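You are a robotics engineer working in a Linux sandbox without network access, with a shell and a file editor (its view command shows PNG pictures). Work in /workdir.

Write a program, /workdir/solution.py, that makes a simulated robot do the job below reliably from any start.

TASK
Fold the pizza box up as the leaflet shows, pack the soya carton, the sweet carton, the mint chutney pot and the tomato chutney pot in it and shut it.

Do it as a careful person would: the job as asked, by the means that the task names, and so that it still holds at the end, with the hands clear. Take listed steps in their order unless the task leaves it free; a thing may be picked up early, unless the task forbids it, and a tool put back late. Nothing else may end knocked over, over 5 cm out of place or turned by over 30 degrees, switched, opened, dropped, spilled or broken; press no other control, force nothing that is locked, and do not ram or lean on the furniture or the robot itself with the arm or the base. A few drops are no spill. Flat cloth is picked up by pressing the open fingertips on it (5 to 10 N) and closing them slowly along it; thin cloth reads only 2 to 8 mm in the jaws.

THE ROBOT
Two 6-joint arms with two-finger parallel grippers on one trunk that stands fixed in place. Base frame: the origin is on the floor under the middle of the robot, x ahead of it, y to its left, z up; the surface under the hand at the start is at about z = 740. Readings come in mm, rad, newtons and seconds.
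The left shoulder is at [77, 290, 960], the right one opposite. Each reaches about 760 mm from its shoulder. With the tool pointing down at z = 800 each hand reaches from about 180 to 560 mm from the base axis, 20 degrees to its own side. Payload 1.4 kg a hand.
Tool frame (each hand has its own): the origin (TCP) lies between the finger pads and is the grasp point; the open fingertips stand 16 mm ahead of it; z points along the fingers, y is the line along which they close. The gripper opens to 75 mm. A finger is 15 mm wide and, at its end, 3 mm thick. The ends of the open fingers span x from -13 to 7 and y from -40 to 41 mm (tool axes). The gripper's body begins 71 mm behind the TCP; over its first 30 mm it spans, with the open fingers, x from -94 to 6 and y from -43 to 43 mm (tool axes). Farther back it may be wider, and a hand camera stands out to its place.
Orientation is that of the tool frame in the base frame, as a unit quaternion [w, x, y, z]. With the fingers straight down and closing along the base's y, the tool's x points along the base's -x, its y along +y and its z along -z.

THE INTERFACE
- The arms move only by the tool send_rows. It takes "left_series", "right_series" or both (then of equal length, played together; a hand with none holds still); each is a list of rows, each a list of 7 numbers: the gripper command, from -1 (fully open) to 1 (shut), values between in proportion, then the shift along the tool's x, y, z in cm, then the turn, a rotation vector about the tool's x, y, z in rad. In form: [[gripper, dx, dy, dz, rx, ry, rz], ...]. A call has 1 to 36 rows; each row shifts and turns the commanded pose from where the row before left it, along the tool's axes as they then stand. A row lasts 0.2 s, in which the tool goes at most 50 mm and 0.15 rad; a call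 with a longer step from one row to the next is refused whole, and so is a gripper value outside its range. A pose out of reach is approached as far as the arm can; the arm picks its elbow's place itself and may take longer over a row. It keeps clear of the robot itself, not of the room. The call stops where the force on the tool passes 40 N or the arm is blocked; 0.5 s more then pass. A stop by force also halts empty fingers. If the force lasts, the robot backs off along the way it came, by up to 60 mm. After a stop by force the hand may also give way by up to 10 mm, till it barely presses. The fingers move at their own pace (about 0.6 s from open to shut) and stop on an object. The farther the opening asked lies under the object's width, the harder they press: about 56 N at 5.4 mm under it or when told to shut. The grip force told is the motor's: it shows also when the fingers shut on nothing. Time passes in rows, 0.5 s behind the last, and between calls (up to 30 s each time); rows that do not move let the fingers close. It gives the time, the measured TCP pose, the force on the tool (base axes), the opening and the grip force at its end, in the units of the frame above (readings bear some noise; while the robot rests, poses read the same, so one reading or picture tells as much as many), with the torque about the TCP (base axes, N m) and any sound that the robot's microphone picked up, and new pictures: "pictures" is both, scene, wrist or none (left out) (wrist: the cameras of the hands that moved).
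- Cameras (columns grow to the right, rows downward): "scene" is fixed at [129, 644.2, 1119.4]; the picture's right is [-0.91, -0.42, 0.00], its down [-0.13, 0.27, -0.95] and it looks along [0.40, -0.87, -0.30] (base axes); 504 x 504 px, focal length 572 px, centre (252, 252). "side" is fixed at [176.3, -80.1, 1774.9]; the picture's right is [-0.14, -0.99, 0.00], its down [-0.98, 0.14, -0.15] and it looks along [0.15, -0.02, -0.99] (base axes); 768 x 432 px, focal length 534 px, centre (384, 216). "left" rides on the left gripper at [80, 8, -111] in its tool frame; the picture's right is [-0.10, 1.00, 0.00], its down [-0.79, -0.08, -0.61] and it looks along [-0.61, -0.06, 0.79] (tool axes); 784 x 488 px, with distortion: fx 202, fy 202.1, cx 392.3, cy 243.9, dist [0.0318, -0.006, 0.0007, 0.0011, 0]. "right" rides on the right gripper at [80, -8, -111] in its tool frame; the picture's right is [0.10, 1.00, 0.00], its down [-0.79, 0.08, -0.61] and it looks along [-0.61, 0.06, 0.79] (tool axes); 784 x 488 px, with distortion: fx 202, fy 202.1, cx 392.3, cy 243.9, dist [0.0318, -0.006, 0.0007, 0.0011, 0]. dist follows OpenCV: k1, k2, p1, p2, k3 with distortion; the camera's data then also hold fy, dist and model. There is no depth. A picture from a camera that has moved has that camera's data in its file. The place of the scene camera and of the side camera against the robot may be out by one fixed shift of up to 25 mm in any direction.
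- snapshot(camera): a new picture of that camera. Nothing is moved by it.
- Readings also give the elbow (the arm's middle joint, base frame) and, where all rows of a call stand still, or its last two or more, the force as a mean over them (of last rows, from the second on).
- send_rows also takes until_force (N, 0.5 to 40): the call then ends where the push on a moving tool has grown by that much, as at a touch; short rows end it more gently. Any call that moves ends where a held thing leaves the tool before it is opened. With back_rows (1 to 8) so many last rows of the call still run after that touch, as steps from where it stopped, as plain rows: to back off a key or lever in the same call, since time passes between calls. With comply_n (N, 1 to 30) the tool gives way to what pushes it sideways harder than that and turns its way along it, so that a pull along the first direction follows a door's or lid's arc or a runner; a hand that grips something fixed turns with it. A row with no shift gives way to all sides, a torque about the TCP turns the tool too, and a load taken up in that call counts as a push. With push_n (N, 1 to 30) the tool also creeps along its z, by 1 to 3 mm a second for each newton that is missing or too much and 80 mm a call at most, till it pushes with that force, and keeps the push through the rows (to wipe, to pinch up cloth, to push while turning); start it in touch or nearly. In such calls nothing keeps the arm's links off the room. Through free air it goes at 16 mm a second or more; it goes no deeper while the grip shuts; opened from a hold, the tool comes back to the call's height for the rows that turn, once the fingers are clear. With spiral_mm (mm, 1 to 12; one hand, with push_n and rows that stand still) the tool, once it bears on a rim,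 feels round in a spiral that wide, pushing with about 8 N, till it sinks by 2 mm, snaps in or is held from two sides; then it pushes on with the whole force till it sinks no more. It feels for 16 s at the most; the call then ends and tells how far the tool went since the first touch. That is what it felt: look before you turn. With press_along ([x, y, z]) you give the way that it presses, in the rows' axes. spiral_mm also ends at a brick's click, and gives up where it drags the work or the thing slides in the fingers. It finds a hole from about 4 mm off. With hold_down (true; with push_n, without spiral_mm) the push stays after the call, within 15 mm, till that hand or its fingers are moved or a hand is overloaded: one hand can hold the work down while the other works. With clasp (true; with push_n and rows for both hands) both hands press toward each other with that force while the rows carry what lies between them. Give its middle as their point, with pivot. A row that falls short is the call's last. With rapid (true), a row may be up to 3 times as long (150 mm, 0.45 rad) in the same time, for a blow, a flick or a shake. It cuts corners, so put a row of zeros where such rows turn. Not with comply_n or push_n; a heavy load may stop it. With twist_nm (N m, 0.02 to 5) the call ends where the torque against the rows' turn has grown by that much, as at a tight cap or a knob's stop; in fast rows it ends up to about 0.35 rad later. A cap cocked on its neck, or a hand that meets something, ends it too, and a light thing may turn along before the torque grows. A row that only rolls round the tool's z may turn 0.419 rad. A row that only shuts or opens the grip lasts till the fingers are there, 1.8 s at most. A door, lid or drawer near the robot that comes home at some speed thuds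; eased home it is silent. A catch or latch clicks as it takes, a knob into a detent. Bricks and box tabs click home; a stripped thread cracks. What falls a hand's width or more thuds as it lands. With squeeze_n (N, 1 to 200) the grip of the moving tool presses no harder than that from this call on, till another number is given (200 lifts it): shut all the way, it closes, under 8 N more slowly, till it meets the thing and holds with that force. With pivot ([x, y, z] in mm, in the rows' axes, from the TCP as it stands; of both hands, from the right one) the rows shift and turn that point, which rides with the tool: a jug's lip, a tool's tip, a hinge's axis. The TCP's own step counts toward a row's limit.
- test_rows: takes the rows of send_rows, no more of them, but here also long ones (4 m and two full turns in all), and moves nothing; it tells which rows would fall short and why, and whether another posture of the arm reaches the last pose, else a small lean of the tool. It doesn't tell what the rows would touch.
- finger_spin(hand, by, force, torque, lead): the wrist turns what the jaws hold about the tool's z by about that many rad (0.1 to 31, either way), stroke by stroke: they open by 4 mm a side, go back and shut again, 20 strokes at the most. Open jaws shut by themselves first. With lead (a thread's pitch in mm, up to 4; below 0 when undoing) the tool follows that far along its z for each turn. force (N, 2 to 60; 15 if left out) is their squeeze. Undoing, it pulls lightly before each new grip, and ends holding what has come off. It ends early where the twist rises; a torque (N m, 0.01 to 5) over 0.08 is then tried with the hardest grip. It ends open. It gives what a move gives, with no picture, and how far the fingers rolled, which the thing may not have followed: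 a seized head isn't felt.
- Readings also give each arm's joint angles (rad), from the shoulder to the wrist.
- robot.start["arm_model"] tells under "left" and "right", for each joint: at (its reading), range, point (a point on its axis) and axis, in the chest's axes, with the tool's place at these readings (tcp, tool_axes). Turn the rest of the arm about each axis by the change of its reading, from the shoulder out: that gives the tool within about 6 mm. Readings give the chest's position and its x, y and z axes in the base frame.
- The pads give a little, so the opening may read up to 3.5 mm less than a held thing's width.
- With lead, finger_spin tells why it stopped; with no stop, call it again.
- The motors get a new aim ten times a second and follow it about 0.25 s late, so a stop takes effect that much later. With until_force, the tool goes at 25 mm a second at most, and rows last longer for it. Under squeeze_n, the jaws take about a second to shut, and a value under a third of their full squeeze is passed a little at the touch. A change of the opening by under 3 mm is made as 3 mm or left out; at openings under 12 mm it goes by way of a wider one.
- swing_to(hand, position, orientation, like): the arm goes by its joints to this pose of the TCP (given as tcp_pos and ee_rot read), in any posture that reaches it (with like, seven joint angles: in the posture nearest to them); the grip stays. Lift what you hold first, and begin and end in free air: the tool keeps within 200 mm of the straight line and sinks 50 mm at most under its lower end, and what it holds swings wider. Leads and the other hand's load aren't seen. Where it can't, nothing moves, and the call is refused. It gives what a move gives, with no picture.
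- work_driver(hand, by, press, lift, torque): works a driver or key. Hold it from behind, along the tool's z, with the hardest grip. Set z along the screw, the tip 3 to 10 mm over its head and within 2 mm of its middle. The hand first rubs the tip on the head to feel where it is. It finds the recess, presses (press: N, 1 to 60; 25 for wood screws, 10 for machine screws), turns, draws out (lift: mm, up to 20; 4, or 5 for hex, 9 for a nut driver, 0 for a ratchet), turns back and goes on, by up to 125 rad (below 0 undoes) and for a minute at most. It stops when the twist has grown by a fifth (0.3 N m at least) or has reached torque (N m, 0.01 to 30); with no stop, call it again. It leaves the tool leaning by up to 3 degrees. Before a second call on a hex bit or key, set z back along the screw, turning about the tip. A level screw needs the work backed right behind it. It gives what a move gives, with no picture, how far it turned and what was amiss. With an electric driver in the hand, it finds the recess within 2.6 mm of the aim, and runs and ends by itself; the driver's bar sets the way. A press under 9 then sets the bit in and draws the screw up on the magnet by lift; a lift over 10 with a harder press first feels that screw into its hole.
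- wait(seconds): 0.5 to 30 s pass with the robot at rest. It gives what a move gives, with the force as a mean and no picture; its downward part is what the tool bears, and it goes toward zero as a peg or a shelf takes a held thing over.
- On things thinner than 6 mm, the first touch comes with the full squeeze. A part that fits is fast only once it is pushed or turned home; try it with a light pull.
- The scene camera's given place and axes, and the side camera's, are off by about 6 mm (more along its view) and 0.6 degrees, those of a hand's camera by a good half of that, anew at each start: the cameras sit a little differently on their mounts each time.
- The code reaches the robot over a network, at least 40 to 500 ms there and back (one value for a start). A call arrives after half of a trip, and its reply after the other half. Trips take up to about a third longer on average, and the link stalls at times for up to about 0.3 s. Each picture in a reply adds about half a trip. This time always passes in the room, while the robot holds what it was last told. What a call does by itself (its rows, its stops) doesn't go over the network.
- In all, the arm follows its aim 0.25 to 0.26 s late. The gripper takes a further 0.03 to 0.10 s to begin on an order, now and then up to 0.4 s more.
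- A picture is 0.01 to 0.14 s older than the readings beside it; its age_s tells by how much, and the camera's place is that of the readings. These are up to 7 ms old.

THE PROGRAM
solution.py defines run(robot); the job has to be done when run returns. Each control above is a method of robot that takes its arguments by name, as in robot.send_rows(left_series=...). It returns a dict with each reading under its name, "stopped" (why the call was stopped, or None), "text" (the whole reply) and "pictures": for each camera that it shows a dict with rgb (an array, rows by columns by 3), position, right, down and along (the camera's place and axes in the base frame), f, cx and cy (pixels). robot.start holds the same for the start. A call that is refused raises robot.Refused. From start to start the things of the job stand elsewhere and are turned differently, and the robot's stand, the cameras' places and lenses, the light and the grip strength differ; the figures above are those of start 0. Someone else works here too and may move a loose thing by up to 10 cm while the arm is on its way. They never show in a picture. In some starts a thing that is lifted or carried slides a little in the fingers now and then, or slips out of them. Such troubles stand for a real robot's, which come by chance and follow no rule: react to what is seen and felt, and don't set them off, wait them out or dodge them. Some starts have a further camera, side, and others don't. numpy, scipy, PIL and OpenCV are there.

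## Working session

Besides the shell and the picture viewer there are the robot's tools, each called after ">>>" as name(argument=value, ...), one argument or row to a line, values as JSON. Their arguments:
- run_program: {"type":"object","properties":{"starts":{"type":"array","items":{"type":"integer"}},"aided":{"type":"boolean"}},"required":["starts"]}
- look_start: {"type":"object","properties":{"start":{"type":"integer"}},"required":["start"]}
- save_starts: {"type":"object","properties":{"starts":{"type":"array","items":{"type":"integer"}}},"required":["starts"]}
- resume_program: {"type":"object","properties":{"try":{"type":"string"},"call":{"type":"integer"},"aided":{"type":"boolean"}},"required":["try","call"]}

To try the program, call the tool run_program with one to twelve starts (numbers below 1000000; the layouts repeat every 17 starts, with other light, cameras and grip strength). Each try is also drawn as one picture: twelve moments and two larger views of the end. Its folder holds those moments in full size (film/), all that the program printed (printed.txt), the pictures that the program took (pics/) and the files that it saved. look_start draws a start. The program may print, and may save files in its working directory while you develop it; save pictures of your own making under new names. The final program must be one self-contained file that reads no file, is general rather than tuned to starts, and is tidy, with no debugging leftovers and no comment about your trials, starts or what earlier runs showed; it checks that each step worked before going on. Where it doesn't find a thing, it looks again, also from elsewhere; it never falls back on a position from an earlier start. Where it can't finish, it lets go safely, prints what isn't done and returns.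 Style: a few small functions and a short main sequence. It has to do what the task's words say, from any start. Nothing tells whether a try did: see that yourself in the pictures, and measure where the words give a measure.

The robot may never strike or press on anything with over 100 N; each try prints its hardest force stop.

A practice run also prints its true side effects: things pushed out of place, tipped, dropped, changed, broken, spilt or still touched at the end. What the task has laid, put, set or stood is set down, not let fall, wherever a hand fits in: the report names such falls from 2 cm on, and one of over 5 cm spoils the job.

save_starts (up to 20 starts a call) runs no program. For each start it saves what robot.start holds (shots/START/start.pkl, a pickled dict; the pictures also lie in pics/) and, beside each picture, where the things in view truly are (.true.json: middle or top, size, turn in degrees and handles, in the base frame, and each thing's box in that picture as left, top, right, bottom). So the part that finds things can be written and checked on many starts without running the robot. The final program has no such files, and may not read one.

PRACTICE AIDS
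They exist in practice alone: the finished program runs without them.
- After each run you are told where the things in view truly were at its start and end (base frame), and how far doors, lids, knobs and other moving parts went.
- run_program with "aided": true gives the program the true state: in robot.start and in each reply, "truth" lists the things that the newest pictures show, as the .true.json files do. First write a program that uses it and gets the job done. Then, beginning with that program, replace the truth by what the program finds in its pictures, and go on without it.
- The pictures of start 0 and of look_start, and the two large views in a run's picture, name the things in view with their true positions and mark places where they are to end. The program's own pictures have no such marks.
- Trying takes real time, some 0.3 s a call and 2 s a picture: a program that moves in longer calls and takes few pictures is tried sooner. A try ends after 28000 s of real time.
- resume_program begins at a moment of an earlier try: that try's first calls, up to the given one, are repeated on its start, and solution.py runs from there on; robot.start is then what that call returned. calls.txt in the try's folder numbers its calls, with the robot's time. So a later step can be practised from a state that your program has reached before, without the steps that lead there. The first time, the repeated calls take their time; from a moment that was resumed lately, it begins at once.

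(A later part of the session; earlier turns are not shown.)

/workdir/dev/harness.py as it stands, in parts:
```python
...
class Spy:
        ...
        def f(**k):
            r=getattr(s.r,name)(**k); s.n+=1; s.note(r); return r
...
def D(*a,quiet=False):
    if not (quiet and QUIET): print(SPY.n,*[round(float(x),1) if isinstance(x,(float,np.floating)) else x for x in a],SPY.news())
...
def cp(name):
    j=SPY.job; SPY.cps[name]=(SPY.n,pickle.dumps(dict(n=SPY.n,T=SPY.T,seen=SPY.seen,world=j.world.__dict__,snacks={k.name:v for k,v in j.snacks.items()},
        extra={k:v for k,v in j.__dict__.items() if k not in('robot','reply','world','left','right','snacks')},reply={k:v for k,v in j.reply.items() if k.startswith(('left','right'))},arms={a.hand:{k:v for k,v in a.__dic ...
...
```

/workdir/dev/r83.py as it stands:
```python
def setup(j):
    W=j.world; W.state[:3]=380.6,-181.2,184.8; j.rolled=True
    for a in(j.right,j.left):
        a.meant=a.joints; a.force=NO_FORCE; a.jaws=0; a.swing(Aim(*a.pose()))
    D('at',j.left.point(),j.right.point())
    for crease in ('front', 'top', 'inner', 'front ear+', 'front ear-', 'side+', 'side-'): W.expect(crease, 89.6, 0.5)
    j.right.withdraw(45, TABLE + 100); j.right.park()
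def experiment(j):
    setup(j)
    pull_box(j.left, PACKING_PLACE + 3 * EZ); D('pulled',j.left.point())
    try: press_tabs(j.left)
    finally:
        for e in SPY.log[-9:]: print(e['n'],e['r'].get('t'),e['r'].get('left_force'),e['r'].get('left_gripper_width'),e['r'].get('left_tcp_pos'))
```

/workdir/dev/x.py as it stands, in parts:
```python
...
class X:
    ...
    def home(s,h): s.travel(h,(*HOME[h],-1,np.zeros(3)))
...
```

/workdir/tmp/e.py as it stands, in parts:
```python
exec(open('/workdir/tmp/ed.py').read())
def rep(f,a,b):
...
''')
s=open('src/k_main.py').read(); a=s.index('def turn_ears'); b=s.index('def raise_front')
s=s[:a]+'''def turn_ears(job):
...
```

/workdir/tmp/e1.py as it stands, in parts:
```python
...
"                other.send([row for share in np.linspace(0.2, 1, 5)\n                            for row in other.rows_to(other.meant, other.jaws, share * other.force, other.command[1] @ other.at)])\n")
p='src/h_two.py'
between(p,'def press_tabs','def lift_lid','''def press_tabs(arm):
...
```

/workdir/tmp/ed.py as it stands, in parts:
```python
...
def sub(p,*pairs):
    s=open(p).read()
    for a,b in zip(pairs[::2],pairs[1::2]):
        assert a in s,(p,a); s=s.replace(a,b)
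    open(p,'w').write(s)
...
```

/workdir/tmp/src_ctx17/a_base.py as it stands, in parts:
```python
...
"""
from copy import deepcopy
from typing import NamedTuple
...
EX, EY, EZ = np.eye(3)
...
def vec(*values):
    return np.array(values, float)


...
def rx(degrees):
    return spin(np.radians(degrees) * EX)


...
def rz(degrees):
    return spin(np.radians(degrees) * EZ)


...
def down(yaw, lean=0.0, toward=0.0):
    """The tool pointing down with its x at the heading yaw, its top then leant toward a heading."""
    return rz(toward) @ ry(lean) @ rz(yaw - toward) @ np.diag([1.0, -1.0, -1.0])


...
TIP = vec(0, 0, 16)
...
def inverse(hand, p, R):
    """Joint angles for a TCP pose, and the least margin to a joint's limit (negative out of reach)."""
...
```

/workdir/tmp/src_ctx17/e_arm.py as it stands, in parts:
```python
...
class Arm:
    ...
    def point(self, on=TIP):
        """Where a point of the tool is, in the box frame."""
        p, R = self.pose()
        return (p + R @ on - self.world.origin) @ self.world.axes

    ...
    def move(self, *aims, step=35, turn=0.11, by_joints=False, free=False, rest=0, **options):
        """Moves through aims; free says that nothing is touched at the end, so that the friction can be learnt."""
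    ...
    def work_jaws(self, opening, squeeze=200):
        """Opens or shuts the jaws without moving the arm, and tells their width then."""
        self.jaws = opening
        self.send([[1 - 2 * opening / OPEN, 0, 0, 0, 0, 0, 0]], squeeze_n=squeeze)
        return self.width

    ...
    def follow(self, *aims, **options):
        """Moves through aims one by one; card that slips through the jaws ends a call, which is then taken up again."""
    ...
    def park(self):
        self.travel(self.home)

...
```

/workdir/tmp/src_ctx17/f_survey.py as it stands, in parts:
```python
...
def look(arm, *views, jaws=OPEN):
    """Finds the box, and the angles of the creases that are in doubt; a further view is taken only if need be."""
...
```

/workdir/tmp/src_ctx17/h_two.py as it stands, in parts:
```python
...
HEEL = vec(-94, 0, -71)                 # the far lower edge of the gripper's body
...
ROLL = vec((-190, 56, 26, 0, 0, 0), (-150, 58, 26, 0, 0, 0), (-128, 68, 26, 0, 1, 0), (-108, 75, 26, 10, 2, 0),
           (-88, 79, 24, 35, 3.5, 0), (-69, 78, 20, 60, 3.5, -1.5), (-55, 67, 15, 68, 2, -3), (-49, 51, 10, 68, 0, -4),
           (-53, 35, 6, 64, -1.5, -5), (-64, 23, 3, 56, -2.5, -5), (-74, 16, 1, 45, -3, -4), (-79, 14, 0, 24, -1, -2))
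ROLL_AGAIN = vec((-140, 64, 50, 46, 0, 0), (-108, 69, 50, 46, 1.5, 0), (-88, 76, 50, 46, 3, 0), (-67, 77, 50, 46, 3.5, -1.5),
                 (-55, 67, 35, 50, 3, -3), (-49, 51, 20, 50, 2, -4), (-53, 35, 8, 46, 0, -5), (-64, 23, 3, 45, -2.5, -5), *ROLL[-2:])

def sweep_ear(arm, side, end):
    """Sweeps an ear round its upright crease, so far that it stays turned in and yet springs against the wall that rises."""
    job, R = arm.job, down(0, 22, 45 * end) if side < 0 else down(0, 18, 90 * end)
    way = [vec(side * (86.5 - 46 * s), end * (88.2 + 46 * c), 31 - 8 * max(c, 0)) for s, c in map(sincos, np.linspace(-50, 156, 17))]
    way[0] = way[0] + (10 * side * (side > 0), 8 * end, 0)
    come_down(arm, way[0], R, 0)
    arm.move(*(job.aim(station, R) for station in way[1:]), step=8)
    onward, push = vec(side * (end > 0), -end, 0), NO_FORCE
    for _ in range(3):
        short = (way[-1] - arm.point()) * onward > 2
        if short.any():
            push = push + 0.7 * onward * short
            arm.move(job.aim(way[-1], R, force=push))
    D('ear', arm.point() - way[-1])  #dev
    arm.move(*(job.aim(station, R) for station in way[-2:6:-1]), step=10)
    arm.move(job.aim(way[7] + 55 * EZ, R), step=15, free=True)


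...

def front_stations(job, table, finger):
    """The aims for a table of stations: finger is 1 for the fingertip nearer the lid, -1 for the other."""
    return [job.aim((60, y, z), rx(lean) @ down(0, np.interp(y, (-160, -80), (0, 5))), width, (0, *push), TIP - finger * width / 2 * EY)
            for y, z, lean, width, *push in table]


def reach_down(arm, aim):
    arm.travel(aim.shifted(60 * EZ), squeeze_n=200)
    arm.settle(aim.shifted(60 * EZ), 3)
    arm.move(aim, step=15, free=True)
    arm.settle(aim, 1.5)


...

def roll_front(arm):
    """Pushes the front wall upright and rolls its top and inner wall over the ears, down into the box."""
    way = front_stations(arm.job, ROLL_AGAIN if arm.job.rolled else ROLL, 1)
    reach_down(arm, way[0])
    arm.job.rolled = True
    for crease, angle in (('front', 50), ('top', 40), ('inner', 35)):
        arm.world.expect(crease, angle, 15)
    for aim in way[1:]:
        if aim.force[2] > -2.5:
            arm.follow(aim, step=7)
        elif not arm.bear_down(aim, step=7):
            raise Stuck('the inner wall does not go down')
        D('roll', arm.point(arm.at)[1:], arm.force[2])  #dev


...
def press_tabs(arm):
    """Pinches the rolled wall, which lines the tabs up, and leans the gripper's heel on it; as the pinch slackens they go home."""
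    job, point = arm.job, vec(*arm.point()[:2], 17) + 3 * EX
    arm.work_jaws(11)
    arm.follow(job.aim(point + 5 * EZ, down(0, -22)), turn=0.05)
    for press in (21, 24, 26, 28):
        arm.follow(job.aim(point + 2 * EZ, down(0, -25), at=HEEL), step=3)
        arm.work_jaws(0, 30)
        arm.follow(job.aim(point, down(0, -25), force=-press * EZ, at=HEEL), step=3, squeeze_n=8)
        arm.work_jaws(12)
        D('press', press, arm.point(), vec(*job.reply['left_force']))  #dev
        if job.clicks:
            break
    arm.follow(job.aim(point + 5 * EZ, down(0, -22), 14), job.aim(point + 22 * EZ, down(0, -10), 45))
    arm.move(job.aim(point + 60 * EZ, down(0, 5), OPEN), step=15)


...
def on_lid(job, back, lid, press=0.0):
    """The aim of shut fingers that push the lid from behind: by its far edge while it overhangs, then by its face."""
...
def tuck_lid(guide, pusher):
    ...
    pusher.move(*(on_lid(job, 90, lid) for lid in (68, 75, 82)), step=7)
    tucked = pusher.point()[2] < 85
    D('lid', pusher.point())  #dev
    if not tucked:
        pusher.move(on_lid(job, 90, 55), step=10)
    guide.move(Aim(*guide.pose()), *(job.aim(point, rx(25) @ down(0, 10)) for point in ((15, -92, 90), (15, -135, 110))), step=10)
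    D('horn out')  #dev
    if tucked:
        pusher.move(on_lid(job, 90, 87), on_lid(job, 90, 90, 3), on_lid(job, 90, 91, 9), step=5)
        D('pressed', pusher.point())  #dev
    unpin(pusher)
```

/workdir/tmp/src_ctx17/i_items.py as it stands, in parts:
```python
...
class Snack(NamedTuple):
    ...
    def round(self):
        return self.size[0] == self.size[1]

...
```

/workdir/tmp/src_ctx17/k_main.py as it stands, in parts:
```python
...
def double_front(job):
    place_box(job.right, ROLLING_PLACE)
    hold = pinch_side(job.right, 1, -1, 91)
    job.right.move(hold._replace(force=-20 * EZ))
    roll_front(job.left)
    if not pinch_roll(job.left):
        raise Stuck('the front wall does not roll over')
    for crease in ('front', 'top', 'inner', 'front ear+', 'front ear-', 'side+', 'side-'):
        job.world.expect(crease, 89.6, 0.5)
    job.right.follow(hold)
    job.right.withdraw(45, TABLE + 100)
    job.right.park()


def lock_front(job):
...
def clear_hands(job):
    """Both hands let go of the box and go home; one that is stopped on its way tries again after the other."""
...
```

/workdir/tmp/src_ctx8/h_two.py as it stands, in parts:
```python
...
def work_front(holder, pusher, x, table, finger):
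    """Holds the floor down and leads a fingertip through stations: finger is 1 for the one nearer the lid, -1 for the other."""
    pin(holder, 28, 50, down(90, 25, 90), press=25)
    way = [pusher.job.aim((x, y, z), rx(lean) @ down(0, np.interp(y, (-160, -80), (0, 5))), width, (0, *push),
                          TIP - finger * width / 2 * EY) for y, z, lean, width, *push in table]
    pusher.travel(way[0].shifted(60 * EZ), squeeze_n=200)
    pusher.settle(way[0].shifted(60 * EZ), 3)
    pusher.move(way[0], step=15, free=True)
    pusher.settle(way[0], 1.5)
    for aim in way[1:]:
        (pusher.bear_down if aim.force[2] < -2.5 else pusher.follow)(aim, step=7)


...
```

```bash
cd /workdir; grep -v '^\s*$' runs/123_start83/printed.txt | cut -c1-200
```

```text
317 at [ 58.2 -88.2  14. ] [82.7 47.9 10.6]  fe+=90 side+=90 be+=84 inner=122 front=91 top=58 fe-=90 be-=93 side-=88 box(401,-170,0,187,0)
323 pulled [ 58.2 -88.3  13.3]  top=59 box(381,-91,1,187,0)
329 press 21 [ 58.9 -88.   21.5] [-1.7  0.1 25.8]  side+=88 inner=107 top=69 box(383,-90,1,186,0)
  ## 333 heard : click, click
333 press 24 [ 58.9 -87.6  21.6] [ 0.1 -0.1 27.1]  inner=96 top=83 side-=89 box(385,-90,0,187,0)
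328 630.8 [-1.6, -0.5, 25.4] 8.3 [316.2, -9.1, 774.0]
329 631.6 [-1.7, 0.1, 25.8] 12.2 [315.4, -9.3, 773.0]
330 634.2 [3.6, -3.5, 0.2] 9.6 [317.2, -11.1, 779.2]
331 635.1 [0.0, -0.7, 2.3] 8.6 [317.3, -10.5, 778.9]
332 637.5 [-2.9, 0.6, 26.6] 8.6 [314.4, -9.1, 773.5]
333 638.8 [0.1, -0.1, 27.1] 11.8 [315.0, -9.3, 772.3]
334 643.1 [6.2, -4.8, -2.4] 14.7 [316.2, -8.6, 772.9]
335 644.1 [2.9, -3.0, -0.3] 45.4 [311.9, -9.6, 793.7]
336 645.3 [4.1, -3.5, -0.6] 74.9 [307.4, -9.2, 832.0]
336 end t=645  front=90 box(384,-88,1,187,0)
```

```bash
cd /workdir && python3 - <<'EOF'
s=open('dev/r83.py').read().split('def experiment')[0]
open('dev/r83.py','w').write(s+'''def experiment(j):
    setup(j)
    clear_hands(j); look(j.right); j.right.park(); cp('open')
    lock_front(j)
''')
EOF
./mk r83 121:s4:83
```

```text
121_start83 315
```

>>> resume_program(
  try="120_start83",
  call=310,
  aided=true,
)

```text
start 83: the program ran to its end; ended at 682 s after 40 calls; force stops 0; side effects: snack box front is still touched; snack box right side is still touched; picture: runs/124_start83/film.png
truly, at the start (base frame, mm): pizza box middle [478.0, -81.0, 742.0], turned -168.0 degrees; soya carton middle [467.0, 234.0, 764.0], turned -86.0 degrees; pizza box inside top [479.0, -83.0, 743.0], turned -168.0 degrees; sweet carton middle [545.0, 240.0, 760.0], turned -86.0 degrees; mint chutney pot middle [314.0, 224.0, 763.0], turned -86.0 degrees; tomato chutney pot middle [389.0, 229.0, 763.0], turned -86.0 degrees; snack board middle [429.0, 232.0, 744.0], turned -86.0 degrees; pizza box right front ear middle [345.0, 11.0, 742.0], turned to 0.0 degrees (shut 90.0, open 0.0); pizza box right side middle [369.0, -104.0, 742.0], turned to 0.1 degrees (shut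 90.0, open 0.0); pizza box right back ear middle [393.0, -218.0, 742.0], turned to -0.0 degrees (shut 90.0, open 0.0); pizza box inner wall middle [443.0, 88.0, 742.0], turned to -0.0 degrees (shut 90.0, open 0.0); pizza box front wall middle [454.0, 33.0, 742.0], turned to -0.0 degrees (shut 90.0, open 0.0); pizza box wall top middle [448.0, 61.0, 742.0], turned to -0.0 degrees (shut 90.0, open 0.0); pizza box back wall middle [502.0, -195.0, 742.0], turned to 0.1 degrees (shut 90.0, open 0.0); pizza box left front ear middle [563.0, 57.0, 742.0], turned to -0.0 degrees (shut 90.0, open 0.0); pizza box right lid wing middle [427.0, -329.0, 742.0], turned to -0.0 degrees (shut 90.0, open 0.0)
truly, at the end (base frame, mm): pizza box middle [401.0, -168.0, 741.0], turned -174.0 degrees; soya carton middle [467.0, 234.0, 764.0], turned -86.0 degrees; pizza box inside top [401.0, -169.0, 743.0], turned -174.0 degrees; sweet carton middle [545.0, 240.0, 760.0], turned -86.0 degrees; mint chutney pot middle [314.0, 224.0, 763.0], turned -86.0 degrees; tomato chutney pot middle [389.0, 229.0, 763.0], turned -86.0 degrees; pizza box right back ear middle [352.0, -265.0, 767.0], turned to 84.0 degrees (shut 90.0, open 0.0); pizza box right front ear middle [334.0, -86.0, 767.0], turned to 90.2 degrees (shut 90.0, open 0.0); pizza box right side middle [315.0, -177.0, 767.0], turned to 89.8 degrees (shut 90.0, open 0.0); pizza box wall top middle [391.0, -79.0, 795.0], turned to 28.7 degrees (shut 90.0, open 0.0); pizza box inner wall middle [394.0, -105.0, 796.0], turned to 64.1 degrees (shut 90.0, open 0.0); pizza box front wall middle [391.0, -77.0, 767.0], turned to 90.5 degrees (shut 90.0, open 0.0); pizza box back wall middle [413.0, -284.0, 741.0], turned to 0.0 degrees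 (shut 90.0, open 0.0); pizza box left front ear middle [455.0, -81.0, 771.0], turned to 105.7 degrees (shut 90.0, open 0.0); pizza box left back ear middle [473.0, -247.0, 771.0], turned to 92.3 degrees (shut 90.0, open 0.0); pizza box right lid wing middle [325.0, -409.0, 742.0], turned to 0.1 degrees (shut 90.0, open 0.0)
truly, parts that move: pizza box right front ear turns from 90 (shut) to 0 (open) degrees: 0 at the start, 0 to 90.4 on the way, 90.2 at the end; pizza box right side turns from 90 (shut) to 0 (open) degrees: 0.1 at the start, 0.1 to 90.1 on the way, 89.8 at the end; pizza box right back ear turns from 90 (shut) to 0 (open) degrees: -0 at the start, -0 to 84.4 on the way, 84 at the end; pizza box inner wall turns from 90 (shut) to 0 (open) degrees: -0 at the start, -0 to 121.9 on the way, 64.1 at the end; pizza box front wall turns from 90 (shut) to 0 (open) degrees: -0 at the start, -0 to 90.6 on the way, 90.5 at the end; pizza box wall top turns from 90 (shut) to 0 (open) degrees: -0 at the start, -0 to 58.5 on the way, 28.7 at the end; pizza box back wall turns from 90 (shut) to 0 (open) degrees: 0.1 at the start, -0.2 to 1.5 on the way, 0 at the end; pizza box left front ear turns from 90 (shut) to 0 (open) degrees: -0 at the start, -0 to 106 on the way, 105.7 at the end
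```

```bash
cd /workdir; grep -v '^\s*$' runs/124_start83/printed.txt | cut -c1-200
```

```text
317 at [ 58.2 -88.1  14. ] [82.7 48.2 10.6]  fe+=90 side+=90 be+=84 inner=122 front=91 top=58 fe-=90 be-=93 side-=88 box(401,-170,0,187,0)
325 look 202/279 [ 388.1 -144.   179.5] front:49 top:75 inner:94 side+:76 front ear+:91 side-:81 front ear-:89  fe+=84 side+=74 inner=71 front=52 top=32 fe-=88 side-=80 w-=1 box(408,-133,1,182,0)
334 look 292/292 [ 381.  -178.   184.1]  box(403,-167,1,186,0)
349 roll [-102.7   76.1] 0.0  fe+=87 side+=90 box(401,-167,0,186,0)
350 roll [-82.4  82.3] 0.0  fe+=88 front=67
351 roll [-62.6  86.7] -1.5  fe+=90 inner=64 front=90 top=29 fe-=106
EXC Stuck('the inner wall does not go down') ['experiment:1986', 'lock_front:1757', 'double_front:1745', 'roll_front:1179']
355 end t=682 
```

```bash
cd /workdir && cat tmp/ed.py && python3 - <<'EOF'
exec(open('tmp/ed.py').read())
p='src/h_two.py'; s=open(p).read()
a=s.index('ROLL_AGAIN = '); b=s.index('\n\n\ndef sweep_ear')
s=s[:a]+'''UNROLL = vec((-45, 42, 4, 0, 0, 0), (-100, 44, 4, 0, -1.5, 0), (-135, 36, 10, 0, -2, 0), (-160, 32, 20, 0, -2.5, -1),
             (-177, 20, 20, 0, -1.5, -2.4), (-182, 4, 20, 0, 0, -4), (-205, 20, 20, 0, 0, 0), (-205, 70, 26, 0, 0, 0))'''+s[b:]
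s=s.replace('''def front_stations(job, table, finger):''','''def front_stations(job, table, finger, x=60):''').replace("job.aim((60, y, z), rx(lean)","job.aim((x, y, z), rx(lean)")
s=s.replace('''def roll_front(arm):
    """Pushes the front wall upright and rolls its top and inner wall over the ears, down into the box."""
    way = front_stations(arm.job, ROLL_AGAIN if arm.job.rolled else ROLL, 1)
''','''def unroll_front(arm):
    """Lays a curled front flat again; as it is, its inner wall would drag the ears along and come to rest on them."""
    first, *way = front_stations(arm.job, UNROLL, -1, 20)
    reach_down(arm, first)
    for aim in way:  #dev
        arm.move(aim, step=7); D('unroll', arm.point())  #dev
    return  #dev
    arm.move(*way, step=7)


def roll_front(arm):
    """Pushes the front wall upright and rolls its top and inner wall over the ears, down into the box."""
    way = front_stations(arm.job, ROLL, 1)
''')
s=s.replace('''        arm.follow(job.aim(point, down(0, -25), force=-press * EZ, at=HEEL), step=3, squeeze_n=8)
        arm.work_jaws(12)
''','''        with suppress(Stopped):
            arm.follow(job.aim(point, down(0, -25), force=-press * EZ, at=HEEL), step=3, squeeze_n=8)
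            arm.work_jaws(12)
''')
open(p,'w').write(s)
sub('src/a_base.py','from copy import','from contextlib import suppress\nfrom copy import')
sub('src/k_main.py','''    roll_front(job.left)
''','''    if job.rolled:
        unroll_front(job.left)
    roll_front(job.left)
''')
EOF
./mk r83 121:s4:83
```

```text
import os; os.chdir('/workdir')
def sub(p,*pairs):
    s=open(p).read()
    for a,b in zip(pairs[::2],pairs[1::2]):
        assert a in s,(p,a); s=s.replace(a,b)
    open(p,'w').write(s)
def between(p,a,b,new):
    s=open(p).read(); i=s.index(a); k=s.index(b,i) if b else len(s); open(p,'w').write(s[:i]+new+s[k:])
121_start83 315
```

>>> resume_program(
  try="120_start83",
  call=310,
  aided=true,
)

```text
start 83: the program ran to its end; ended at 663 s after 25 calls; force stops 0; side effects: snack box right side is still touched; picture: runs/125_start83/film.png
truly, at the start (base frame, mm): pizza box middle [478.0, -81.0, 742.0], turned -168.0 degrees; soya carton middle [467.0, 234.0, 764.0], turned -86.0 degrees; pizza box inside top [479.0, -83.0, 743.0], turned -168.0 degrees; sweet carton middle [545.0, 240.0, 760.0], turned -86.0 degrees; mint chutney pot middle [314.0, 224.0, 763.0], turned -86.0 degrees; tomato chutney pot middle [389.0, 229.0, 763.0], turned -86.0 degrees; snack board middle [429.0, 232.0, 744.0], turned -86.0 degrees; pizza box right front ear middle [345.0, 11.0, 742.0], turned to 0.0 degrees (shut 90.0, open 0.0); pizza box right side middle [369.0, -104.0, 742.0], turned to 0.1 degrees (shut 90.0, open 0.0); pizza box right back ear middle [393.0, -218.0, 742.0], turned to -0.0 degrees (shut 90.0, open 0.0); pizza box inner wall middle [443.0, 88.0, 742.0], turned to -0.0 degrees (shut 90.0, open 0.0);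 pizza box front wall middle [454.0, 33.0, 742.0], turned to -0.0 degrees (shut 90.0, open 0.0); pizza box wall top middle [448.0, 61.0, 742.0], turned to -0.0 degrees (shut 90.0, open 0.0); pizza box back wall middle [502.0, -195.0, 742.0], turned to 0.1 degrees (shut 90.0, open 0.0); pizza box left front ear middle [563.0, 57.0, 742.0], turned to -0.0 degrees (shut 90.0, open 0.0); pizza box right lid wing middle [427.0, -329.0, 742.0], turned to -0.0 degrees (shut 90.0, open 0.0)
truly, at the end (base frame, mm): pizza box middle [402.0, -167.0, 741.0], turned -174.0 degrees; soya carton middle [467.0, 234.0, 764.0], turned -86.0 degrees; pizza box inside top [402.0, -169.0, 743.0], turned -174.0 degrees; sweet carton middle [545.0, 240.0, 760.0], turned -86.0 degrees; mint chutney pot middle [314.0, 224.0, 763.0], turned -86.0 degrees; tomato chutney pot middle [389.0, 229.0, 763.0], turned -86.0 degrees; pizza box right back ear middle [352.0, -264.0, 767.0], turned to 84.0 degrees (shut 90.0, open 0.0); pizza box right side middle [315.0, -176.0, 767.0], turned to 89.9 degrees (shut 90.0, open 0.0); pizza box back wall middle [413.0, -284.0, 741.0], turned to 0.0 degrees (shut 90.0, open 0.0); pizza box right front ear middle [336.0, -84.0, 767.0], turned to 87.2 degrees (shut 90.0, open 0.0); pizza box left back ear middle [473.0, -248.0, 771.0], turned to 92.3 degrees (shut 90.0, open 0.0); pizza box right lid wing middle [323.0, -408.0, 742.0], turned to 0.0 degrees (shut 90.0, open 0.0); pizza box inner wall middle [392.0, -67.0, 798.0], turned to 70.6 degrees (shut 90.0, open 0.0); pizza box front wall middle [391.0, -61.0, 761.0], turned to 51.3 degrees (shut 90.0, open 0.0); pizza box left side middle [492.0, -158.0, 766.0], turned to 79.4 degrees (shut 90.0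, open 0.0); pizza box lid middle [424.0, -395.0, 742.0], turned to -0.0 degrees (shut 90.0, open 0.0)
truly, parts that move: pizza box right front ear turns from 90 (shut) to 0 (open) degrees: 0 at the start, 0 to 90 on the way, 87.2 at the end; pizza box right side turns from 90 (shut) to 0 (open) degrees: 0.1 at the start, 0.1 to 90.1 on the way, 89.9 at the end; pizza box right back ear turns from 90 (shut) to 0 (open) degrees: -0 at the start, -0 to 84.4 on the way, 84 at the end; pizza box inner wall turns from 90 (shut) to 0 (open) degrees: -0 at the start, -0 to 121.9 on the way, 70.6 at the end; pizza box front wall turns from 90 (shut) to 0 (open) degrees: -0 at the start, -0 to 90.6 on the way, 51.3 at the end; pizza box wall top turns from 90 (shut) to 0 (open) degrees: -0 at the start, -0 to 58.5 on the way, 32.4 at the end; pizza box back wall turns from 90 (shut) to 0 (open) degrees: 0.1 at the start, -0.2 to 1.5 on the way, 0 at the end; pizza box left front ear turns from 90 (shut) to 0 (open) degrees: -0 at the start, -0 to 90 on the way, 87.4 at the end
```

```bash
cd /workdir; grep -v '^\s*$' runs/125_start83/printed.txt | cut -c1-200
```

```text
317 at [ 58.2 -88.1  14. ] [82.7 48.2 10.6]  fe+=90 side+=90 be+=84 inner=122 front=91 top=58 fe-=90 be-=93 side-=88 box(401,-170,0,187,0)
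325 look 196/281 [ 389.1 -144.1  179.2] front:49 top:75 inner:94 side+:76 front ear+:91 side-:81 front ear-:89  fe+=84 side+=74 inner=71 front=52 top=32 fe-=87 side-=80 w-=1 box(409,-133,1,181,0)
334 look 291/290 [ 382.4 -177.9  183.5]  box(404,-167,1,186,0)
EXC Stuck('the left hand cannot reach [ 358. -133.  858.]') ['experiment:2000', 'lock_front:1771', 'double_front:1758', 'unroll_front:1172', 'reach_down:1146', 'travel:757', 'move:689']
340 end t=662  fe+=87 side+=90 box(402,-167,0,186,0)
```

```bash
cd /workdir && cat tmp/lib.py | head -20; cat > tmp/u1.py <<'EOF'
exec(open('/workdir/tmp/lib.py').read())
def mg(hand,place,pt,R):
    A=rz(place[2]); p=vec(*place[:2],740)+A@(vec(*pt)-R@TIP); return inverse(hand,p,A@R)[1]
for place in (vec(388,-180,184),vec(388,-228,184)):
  for x in (20,35,60):
    print(place,x,[(l,round(mg('left',place,(x,-50,102),rx(l)@down(0,5)),2),round(mg('left',place,(x,-50,42),rx(l)@down(0,5)),2)) for l in (4,10,16,22,28)])
EOF
python3 tmp/u1.py
```

```text
import glob,json,pickle,time,sys,os
os.chdir('/workdir')
for f in sorted(glob.glob('/workdir/src/[a-z]_*.py')): exec(compile(open(f).read(),f,'exec'))
np.set_printoptions(precision=1,suppress=True,linewidth=170)
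def load(p):
    c=json.load(open(p+'.json')); c['rgb']=np.ascontiguousarray(cv2.imread(p+'.png')[...,::-1]); return c
def draw(W,pic,pose=None):
    im=np.ascontiguousarray(pic['rgb'][...,::-1]); pose=pose or W.camera_at_box(pic,W.state)
    for u in project(pic,pose,silhouette(W.angles,pose[0])[2]):
        if np.isfinite(u).all(): cv2.circle(im,tuple((u*8).round().astype(int)),5,(255,0,0),-1,cv2.LINE_AA,3)
    return im
def D(*a,**k): pass
def check_hands(*a): pass
class Mock:
    def __init__(s,r): s.start=r
def restore(run,name,suf=''):
    d=glob.glob(f'runs/{run:03d}_*{suf}')[0]; st=pickle.loads(pickle.load(open(d+'/cps.pkl','rb'))[name][1]); j=Job(Mock(st['reply'])); j.world.__dict__.update(st['world']); j.__dict__.update(st['extra'])
    for a in(j.left,j.right): a.__dict__.update(st['arms'][a.hand])
    j.snacks={k:st['snacks'][k.name] for k in SNACKS if k.name in st.get('snacks',{})}; j.T=st['T']
    return j
[ 388. -180.  184.] 20 [(4, np.float64(-0.06), np.float64(0.04)), (10, np.float64(0.1), np.float64(0.18)), (16, np.float64(0.24), np.float64(0.33)), (22, np.float64(0.39), np.float64(0.47)), (28, np.float64(0.53), np.float64(0.61))]
[ 388. -180.  184.] 35 [(4, np.float64(0.0), np.float64(0.09)), (10, np.float64(0.15), np.float64(0.24)), (16, np.float64(0.3), np.float64(0.39)), (22, np.float64(0.45), np.float64(0.53)), (28, np.float64(0.6), np.float64(0.67))]
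[ 388. -180.  184.] 60 [(4, np.float64(0.09), np.float64(0.18)), (10, np.float64(0.24), np.float64(0.33)), (16, np.float64(0.39), np.float64(0.48)), (22, np.float64(0.55), np.float64(0.63)), (28, np.float64(0.7), np.float64(0.78))]
[ 388. -228.  184.] 20 [(4, np.float64(-0.3), np.float64(-0.22)), (10, np.float64(-0.14), np.float64(-0.06)), (16, np.float64(0.01), np.float64(0.09)), (22, np.float64(0.16), np.float64(0.24)), (28, np.float64(0.31), np.float64(0.38))]
[ 388. -228.  184.] 35 [(4, np.float64(-0.25), np.float64(-0.17)), (10, np.float64(-0.09), np.float64(-0.06)), (16, np.float64(0.06), np.float64(0.14)), (22, np.float64(0.21), np.float64(0.29)), (28, np.float64(0.37), np.float64(0.44))]
[ 388. -228.  184.] 60 [(4, np.float64(-0.17), np.float64(-0.09)), (10, np.float64(-0.06), np.float64(0.07)), (16, np.float64(0.15), np.float64(0.23)), (22, np.float64(0.3), np.float64(0.38)), (28, np.float64(0.46), np.float64(0.53))]
```

```bash
cd /workdir && python3 - <<'EOF'
exec(open('tmp/ed.py').read())
sub('src/h_two.py','(-45, 42, 4, 0, 0, 0), (-100, 44, 4, 0, -1.5, 0)','(-50, 42, 10, 0, 0, 0), (-100, 44, 6, 0, -1.5, 0)','UNROLL, -1, 20)','UNROLL, -1, 20)')
EOF
./mk r83 121:s4:83
```

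```text
121_start83 315
```

>>> resume_program(
  try="120_start83",
  call=310,
  aided=true,
)

```text
start 83: the program ran to its end; ended at 732 s after 68 calls; force stops 0; side effects: snack box inner is still touched; snack box right side is still touched; snack box right front ear is still touched; picture: runs/126_start83/film.png
truly, at the start (base frame, mm): pizza box middle [478.0, -81.0, 742.0], turned -168.0 degrees; soya carton middle [467.0, 234.0, 764.0], turned -86.0 degrees; pizza box inside top [479.0, -83.0, 743.0], turned -168.0 degrees; sweet carton middle [545.0, 240.0, 760.0], turned -86.0 degrees; mint chutney pot middle [314.0, 224.0, 763.0], turned -86.0 degrees; tomato chutney pot middle [389.0, 229.0, 763.0], turned -86.0 degrees; snack board middle [429.0, 232.0, 744.0], turned -86.0 degrees; pizza box right front ear middle [345.0, 11.0, 742.0], turned to 0.0 degrees (shut 90.0, open 0.0); pizza box right side middle [369.0, -104.0, 742.0], turned to 0.1 degrees (shut 90.0, open 0.0); pizza box right back ear middle [393.0, -218.0, 742.0], turned to -0.0 degrees (shut 90.0, open 0.0); pizza box inner wall middle [443.0, 88.0, 742.0], turned to -0.0 degrees (shut 90.0, open 0.0); pizza box front wall middle [454.0, 33.0, 742.0], turned to -0.0 degrees (shut 90.0, open 0.0); pizza box wall top middle [448.0, 61.0, 742.0], turned to -0.0 degrees (shut 90.0, open 0.0); pizza box back wall middle [502.0, -195.0, 742.0], turned to 0.1 degrees (shut 90.0, open 0.0); pizza box left front ear middle [563.0, 57.0, 742.0], turned to -0.0 degrees (shut 90.0, open 0.0); pizza box right lid wing middle [427.0, -329.0, 742.0], turned to -0.0 degrees (shut 90.0, open 0.0)
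truly, at the end (base frame, mm): pizza box middle [402.0, -173.0, 741.0], turned -176.0 degrees; soya carton middle [467.0, 234.0, 764.0], turned -86.0 degrees; pizza box inside top [402.0, -175.0, 743.0], turned -176.0 degrees; sweet carton middle [545.0, 240.0, 760.0], turned -86.0 degrees; mint chutney pot middle [314.0, 224.0, 763.0], turned -86.0 degrees; tomato chutney pot middle [389.0, 229.0, 763.0], turned -86.0 degrees; pizza box right front ear middle [320.0, -65.0, 766.0], turned to 26.6 degrees (shut 90.0, open 0.0); pizza box right back ear middle [351.0, -269.0, 766.0], turned to 84.0 degrees (shut 90.0, open 0.0); pizza box right side middle [316.0, -180.0, 767.0], turned to 90.4 degrees (shut 90.0, open 0.0); pizza box inner wall middle [391.0, -29.0, 770.0], turned to 61.1 degrees (shut 90.0, open 0.0); pizza box wall top middle [391.0, -29.0, 744.0], turned to 34.6 degrees (shut 90.0, open 0.0); pizza box front wall middle [393.0, -57.0, 741.0], turned to -0.0 degrees (shut 90.0, open 0.0); pizza box back wall middle [411.0, -290.0, 742.0], turned to 0.0 degrees (shut 90.0, open 0.0); pizza box left front ear middle [457.0, -80.0, 772.0], turned to 90.3 degrees (shut 90.0, open 0.0); pizza box left back ear middle [472.0, -255.0, 771.0], turned to 92.3 degrees (shut 90.0, open 0.0); pizza box right lid wing middle [319.0, -412.0, 742.0], turned to 0.1 degrees (shut 90.0, open 0.0)
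truly, parts that move: pizza box right front ear turns from 90 (shut) to 0 (open) degrees: 0 at the start, 0 to 90 on the way, 26.6 at the end; pizza box right side turns from 90 (shut) to 0 (open) degrees: 0.1 at the start, 0.1 to 90.5 on the way, 90.4 at the end; pizza box right back ear turns from 90 (shut) to 0 (open) degrees: -0 at the start, -0 to 84.4 on the way, 84 at the end; pizza box inner wall turns from 90 (shut) to 0 (open) degrees: -0 at the start, -12 to 121.9 on the way, 61.1 at the end; pizza box front wall turns from 90 (shut) to 0 (open) degrees: -0 at the start, -0 to 90.6 on the way, -0 at the end; pizza box wall top turns from 90 (shut) to 0 (open) degrees: -0 at the start, -0 to 58.5 on the way, 34.6 at the end; pizza box back wall turns from 90 (shut) to 0 (open) degrees: 0.1 at the start, -0.2 to 1.6 on the way, 0 at the end; pizza box left front ear turns from 90 (shut) to 0 (open) degrees: -0 at the start, -0 to 90.3 on the way, 90.3 at the end
```

```bash
cd /workdir; grep -v '^\s*$' runs/126_start83/printed.txt | cut -c1-200
```

```text
317 at [ 58.2 -88.2  14. ] [82.7 47.9 10.6]  fe+=90 side+=90 be+=84 inner=122 front=91 top=58 fe-=90 be-=93 side-=88 box(401,-170,0,187,0)
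325 look 195/280 [ 383.3 -150.   180.8] front:49 top:75 inner:94 side+:76 front ear+:91 side-:81 front ear-:90  fe+=84 side+=74 inner=71 front=52 top=32 fe-=87 side-=80 w-=1 box(404,-139,1,183,0)
333 look 291/291 [ 381.2 -177.4  184.5]  fe-=90 box(403,-167,1,187,0)
348 unroll [  22.2 -107.8   42.3]  fe+=85 side+=90 inner=62 front=25 top=28 box(400,-167,0,187,0)
349 unroll [  23.7 -146.8   32.2]  fe+=84 inner=40 front=12 top=20
350 unroll [  23.8 -169.    27.7]  inner=28 front=-0 top=14
351 unroll [  24.6 -185.4   14.9]  inner=2 top=12
352 unroll [  25.1 -187.7    2.1]  inner=-12 top=11
353 unroll [  20.4 -205.7   19.7]  inner=11 front=14 top=22
354 unroll [  21.4 -205.9   69. ] 
362 roll [-155.    55.7] 0.0  inner=44 front=1 top=34
363 roll [-125.6   69.2] 0.0  inner=54 front=16 top=39
364 roll [-102.3   77.5] 0.0  inner=56 front=25 top=40
365 roll [-72.6  88.2] 0.0  inner=59 front=29 top=42
366 roll [-52.9  87.9] -1.5  inner=67 front=20 top=43
367 roll [-49.4  67.1] -3.0  inner=81 front=-0 top=46
368 roll [-40.8  54.7] -4.0  inner=94
369 roll [-37.3  41.1] -5.0  inner=108
370 roll [-80.1  14.3] -5.0  inner=107 top=38
371 roll [-102.7    3.6] -4.0  fe+=34 inner=61 front=2 top=32
372 roll [-117.5    4.6] -2.0  fe+=27 inner=47 top=47 box(402,-169,0,185,0)
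374 jam [  56.  -128.8    8.1] 28.5 32.7  side+=89 inner=49 top=44 box(404,-172,1,184,1)
377 jam [  57.8 -128.4    5.7] 28.5 36.1  side+=90 inner=55 front=0 top=40 box(402,-172,0,185,0)
380 jam [  57.9 -128.4    6.2] 28.2 55.6  inner=59 top=37
383 pinch [  58.  -127.1    6. ] 29.8 30.0  inner=61 top=35
EXC Stuck('the front wall does not roll over') ['experiment:2000', 'lock_front:1771', 'double_front:1761']
383 end t=732 
```

```bash
cd /workdir && cp tmp/src_ctx17/h_two.py tmp/src_ctx17/k_main.py src/ && python3 - <<'EOF'
exec(open('tmp/ed.py').read())
sub('src/h_two.py','''        arm.follow(job.aim(point, down(0, -25), force=-press * EZ, at=HEEL), step=3, squeeze_n=8)
        arm.work_jaws(12)
''','''        with suppress(Stopped):
            arm.follow(job.aim(point, down(0, -25), force=-press * EZ, at=HEEL), step=3, squeeze_n=8)
            arm.work_jaws(12)
''',
'''    """Pinches the rolled wall, which lines the tabs up, and leans the gripper's heel on it; as the pinch slackens they go home."""
''','''    """Pinches the rolled wall, which lines the tabs up, and leans the gripper's heel on it; as the pinch slackens they go home.

    The jolt of that may stop the hand; it then eases off but keeps the wall between its fingers, lest that springs open.
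    """
''',
'''on_lid(job, 90, 91, 9), step=5)
''','''on_lid(job, 90, 91, 9), step=5)
        D('pressed', pusher.point(), vec(*job.reply['right_force']))  #dev
        for press in (14, 19):  #dev
            pusher.move(on_lid(job, 90, 91, press), step=5)  #dev
            D('pressed', pusher.point(), vec(*job.reply['right_force']))  #dev
''')
EOF
for d in runs/116_* runs/121_start83 runs/118*; do echo -n "$d "; grep -E ' (lid|pressed|horn out|shut\?)|heard' $d/printed.txt | tail -4 | cut -c1-95 | tr '\n' '|'; echo; done; cat src/j_pack.py
```

```text
runs/116_start48 19 shoved [-5.2  2.2 -0.8]  lid=1 box(395,-169,1,192,0)|
runs/116_start49 
runs/116_start50 543 horn out  flap=96|544 pressed [ -0.5 -38.2  49. ]  flap=89 lid=92|549 shut? [346, 346] 0.021 90.9 88.4  back=90 be+=90 be-=90|549 === 9 shut the lid t=1054 |
runs/116_start51 576 horn out  flap=96|577 pressed [ -4.6 -37.4  53. ]  lid=90 flap=90|582 shut? [344, 343] 0.043 90.6 88.4  back=90 be+=90 be-=90|582 === 9 shut the lid t=1127 |
runs/116_start52 553 horn out  flap=95|554 pressed [ -0.1 -35.4  49.3]  lid=92 flap=88|559 shut? [380, 379] 0.018 91.0 88.4  back=90 be+=90 be-=90|559 === 9 shut the lid t=1070 |
runs/116_start55 436 === 6 crease the lid's wings and flap t=926 |460 up  w+=85 lid=-1 box(372,-106,0,180,0)|461 lifted 2.5  lid=9|468 look 194/195 [359.1 -99.2 181.9] back:24 lid:-1 wing+:88 wing-:87  lid=-1|
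runs/116_start58 658 horn out  flap=94|659 pressed [  2.7 -36.   50.9]  lid=92 flap=88 w-=88|664 shut? [295, 299] 0.013 90.7 88.7  be+=90 back=90 be-=90|664 === 9 shut the lid t=1197 |
runs/116_start61 660 horn out  flap=95 box(369,-85,0,186,0)|661 pressed [  2.6 -35.3  48.2]  lid=92 flap=89|666 shut? [299, 0] 0.037 89.9 88.9  be+=90 back=90|666 === 9 shut the lid t=1279 |
runs/116_start62 649 horn out  flap=96|650 pressed [ -3.4 -37.7  53.5]  lid=90 flap=90|655 shut? [383, 382] 0.024 91.1 87.7  be+=90 back=90|655 === 9 shut the lid t=1138 |
runs/116_start64 801 square 2.6 [-86.7 159.7 100.6]  lid=45 w-=90|820 MISHAP a wing does not slip into the box  inner=88 top=91 w+=88 lid=57 box(371,-38,0,182,0)|829 look 82/182 [362.8 -37.8 181.1] back:20 lid:42  lid=46 box(371,-35,0,182,0)|881 MISHAP a wing does not slip into the box  inner=87 top=92 lid=57 box(372,-41,0,185,0)|
runs/121_start83 629 horn out  lid=78 flap=96 box(382,-91,0,186,0)|630 pressed [  3.3 -35.8  47.7]  lid=92 flap=88|635 shut? [386, 386] 0.035 91.3 88.0  be+=90 back=90 be-=90|635 === 10 shut the lid t=1145 |
runs/118_start49 


# ---------------------------------------------------------------- packing

SNACK_VIEWS = [((350, 170, 950), (170, 12, 170)), ((430, 120, 900), (110, 20, 130)), ((420, 330, 930), (215, 15, 200)),
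               ((270, 230, 920), (165, 0, 0)), ((360, -10, 900), (150, 20, 130))]
SQUEEZE = 10.0


def search_snacks(arm, snacks):
    """Looks over the table till all these snacks have been seen, and notes where they are."""
    missing = list(snacks)
    for point, way in SNACK_VIEWS:
        picture = arm.picture(tip_at(point, down(*way), OPEN))
        for snack in list(missing):
            found = spot(snack, picture, arm.world.camera(picture), vec(400, 170, TABLE + BOARD + snack.size[2]), 360)
            D('search', snack.name[:5], found, '%.2f' % SCORE[0], quiet=True)  #dev
            if found is not None:
                arm.job.snacks[snack] = found
                missing.remove(snack)
        if not missing:
            return
    raise Stuck(f'the {missing[0].name} was not found')


def measure(arm, snack, picture, around, radius, least=0.46):
    """The middle of a snack's top and its heading in a near picture, or None."""
    camera = arm.world.camera(picture)
    found = spot(snack, picture, camera, around[:3], radius, least)
    found = found if found is None else fit_top(snack, picture, camera, found)
    D('measure', snack.name[:5], found, '%.2f' % SCORE[0], true_item(snack))  #dev
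    return found


def holding(snack, top, yaw, lean, jaws=None):
    """The aim of a hand at this heading and lean that has the middle of a snack's top at a point."""
    return tip_at(top[:3] - 18 * EZ, down(yaw, lean, yaw), jaws)


def berth(world, snack):
    """Where the middle of a snack's top is to lie in the box, and the heading of the hand that sets it down."""
    x, y, yaw = snack.place
    return world.origin + world.axes @ vec(x, y, 2 * HALF_CARD + snack.size[2]), world.state[2] + yaw


def choose_hold(arm, snack):
    """The heading and lean of the hand with which it reaches a snack and, as well as may be, its berth."""
    def merit(hold):
        there, here = arm.ease_over(holding(snack, top, *hold)), arm.ease_over(holding(snack, *berth(arm.world, snack), hold[1]))
        return 9 * min(there, 0.03) + min(there, here, 0.2) + 0.01 * there - 0.001 * abs(hold[1] - 18)

    top = arm.job.snacks[snack]
    yaws = np.arange(0, 360, 30) if snack.round else top[3] + vec(0, 180)
    return max(((yaw, lean) for yaw in yaws for lean in range(-6, 35, 4)), key=merit)


def approach(arm, snack):
    """Brings the open hand over a snack, wherever that now lies, and tells the hold to take it with.

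    Where glare hides it from near by, the place at which it was just seen from afar has to do.
    """
    snacks, just_seen = arm.job.snacks, False
    for _ in range(5):
        yaw, lean = choose_hold(arm, snack)
        picture = arm.picture(holding(snack, snacks[snack], yaw, lean, OPEN).shifted(60 * EZ), height=TABLE + 110, squeeze_n=200)
        before, found = snacks[snack], measure(arm, snack, picture, snacks[snack], 120)
        if found is None and just_seen:
            return yaw, lean
        just_seen = found is None
        if just_seen:
            search_snacks(arm, [snack])
            continue
        snacks[snack], turn = found, 0 if snack.round else wrap(2 * (found[3] - yaw)) / 2
        if np.linalg.norm(found[:2] - before[:2]) < 18 and abs(turn) < 12:
            return yaw + turn, lean
    raise Stuck(f'the {snack.name} was not found')


def holds(arm, snack):
    return arm.grip > 2 and abs(arm.width - snack.size[1] + 2) < 7


def lower(arm, aim, *heights):
    """Comes down to an aim by way of some heights over it, and tells whether it got there; it rises again if it lands on something."""
    for stage in (aim.shifted(height * EZ) for height in (*heights, 0)):
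        arm.move(stage, step=12, free=stage.jaws is not None or stage.p[2] > aim.p[2])
        if arm.pose()[0][2] - stage.p[2] < 12:
            arm.settle(stage, 1.7)
        if arm.pose()[0][2] - stage.p[2] > 6:
            D('landed', arm.pose()[0] - stage.p, stage.p[2] - aim.p[2])  #dev
            arm.move(aim.shifted(64 * EZ), step=12, free=True)
            return False
    D('down', arm.pose()[0] - aim.p, quiet=aim.jaws is not None)  #dev
    return True


def pick(arm, snack, yaw, lean):
    """Takes a snack and, unless a wall is in the jaws with it, lifts it over the walls; gives the aim at which it was taken."""
    top = arm.job.snacks[snack].copy()
    top[2] = np.clip(top[2] + 3 - snack.size[2], TABLE + 2, TABLE + BOARD) + snack.size[2]
    aim, in_box = holding(snack, top, yaw, lean), np.linalg.norm(top[:2] - arm.world.origin[:2]) < 100
    if lower(arm, aim._replace(jaws=snack.size[1] + (10 if in_box else 20)), 28):
        arm.work_jaws(0, SQUEEZE)
        D('grasp', arm.width, arm.grip, 'lean', lean)  #dev
        if arm.width > snack.size[1] + HALF_CARD:
            arm.work_jaws(snack.size[1] + 12)
    if holds(arm, snack):
        arm.move(aim.shifted(58 * EZ), step=15, free=True)
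    return aim


def carry(arm, aim):
    """Carries a snack most of the way to an aim in a low arch, since it tilts on the way and must not catch on a wall."""
    start, end = arm.meant, arm.solve(aim.p, aim.R)[0]
    arch = [Aim(*arm.pose(start + share * (end - start))) for share in (0.2, 0.8)]
    arm.move(*(arm.above(stop, stop.p[2] + 20) for stop in arch), by_joints=True, step=25, turn=0.14)


def release(arm, snack):
    arm.work_jaws(snack.size[1] + 7)
    arm.move(Aim(*arm.pose()).shifted(60 * EZ), step=12, free=True)


def put(arm, snack, lean):
    """Carries a snack over its berth, sees where the box is and how the snack sits in the jaws, and sets it down; tells whether it did."""
    world, play = arm.world, 5 if snack.round else 22
    for again in (False, True):
        if again:
            look(arm, jaws=None)
        goal, yaw = berth(world, snack)
        while lean < 38 and arm.ease_over(holding(snack, goal, yaw, lean)) < 0.04:
            lean += 2
        aim = holding(snack, goal, yaw, lean)
        carry(arm, aim.shifted(64 * EZ))
        picture = arm.picture(aim.shifted(64 * EZ), height=0, step=25)
        p, R = arm.pose()
        held = p + R @ TIP + 18 * EZ
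        found = measure(arm, snack, picture, held, play, 0.3)
        slid = NO_FORCE if found is None else np.clip(R @ ((found[:3] - held) @ R * (1, 0, 1)), (-play, -play, -8), (play, play, 2))
        near = world.glimpsed(picture)
        astray = berth(near or world, snack)[0] - goal
        D('over', 'slid', slid, near and astray[:2], arm.width, 'lean', lean)  #dev
        if near and np.linalg.norm(astray) < 8:
            break
    if not lower(arm, aim.shifted(astray - slid), 60, 36, 18, 9):
        return False
    arm.job.snacks[snack] = vec(*goal, yaw)
    return True


def fits(world, snack, top, margin):
    """Whether a snack with its top here stands on the box's floor, with its label a margin from where the wings and the flap come down."""
    x, y, z = ((snack.outline(margin) @ rz(-top[3]) + top[:3] - world.origin) @ world.axes).T
    return np.abs(x).max() < 82 and y.min() > -77 and y.max() < 96 and z[0] < snack.size[2] + 18


def is_packed(arm, snack, picture, margin):
    """Whether a snack is seen to stand well in the box; one that was set down there but doesn't show is looked at from near by."""
    snacks, found = arm.job.snacks, measure(arm, snack, picture, berth(arm.world, snack)[0], 60)
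    if found is not None:
        snacks[snack] = found
    elif fits(arm.world, snack, snacks[snack], 0):
        approach(arm, snack)
    return fits(arm.world, snack, snacks[snack], margin)


def pack_snack(arm, snack):
    """Takes a snack to the box. One that can't be set down there goes back to where it stood, so that it is never let fall."""
    yaw, lean = approach(arm, snack)
    taken_at = pick(arm, snack, yaw, lean)
    try:
        if holds(arm, snack) and put(arm, snack, lean):
            return release(arm, snack)
    except Stuck as mishap:
        print(f'With the {snack.name}: {mishap}.')
    if not holds(arm, snack):
        return arm.withdraw(min(OPEN, arm.width + 25), TABLE + 100)
    arm.travel(taken_at.shifted(60 * EZ), height=TABLE + 100)
    arm.move(taken_at, step=12)
    release(arm, snack)
```

```bash
cd /workdir && ls shots/9/pics; python3 - <<'EOF'
import cv2,glob,numpy as np,json
fs=sorted(glob.glob('/workdir/shots/9/pics/*.png')); I={f.split('_')[-1][:-4]:cv2.imread(f) for f in fs}
print({k:v.shape for k,v in I.items()})
H=400; r=lambda im:cv2.resize(im,(int(im.shape[1]*H/im.shape[0]),H),interpolation=cv2.INTER_AREA)
top=np.hstack([r(I['left']),r(I['right'])]); bot=np.hstack([r(I[k]) for k in('scene','side') if k in I]); bot=np.pad(bot,((0,0),(0,top.shape[1]-bot.shape[1]),(0,0)))
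cv2.imwrite('/workdir/tmp/a.png',np.vstack([top,bot]))
EOF
```

```text
000_left.json
000_left.png
000_left.true.json
000_right.json
000_right.png
000_right.true.json
000_scene.json
000_scene.png
000_scene.true.json
000_side.json
000_side.png
000_side.true.json
{'left': (488, 784, 3), 'right': (488, 784, 3), 'scene': (504, 504, 3), 'side': (432, 768, 3)}
```

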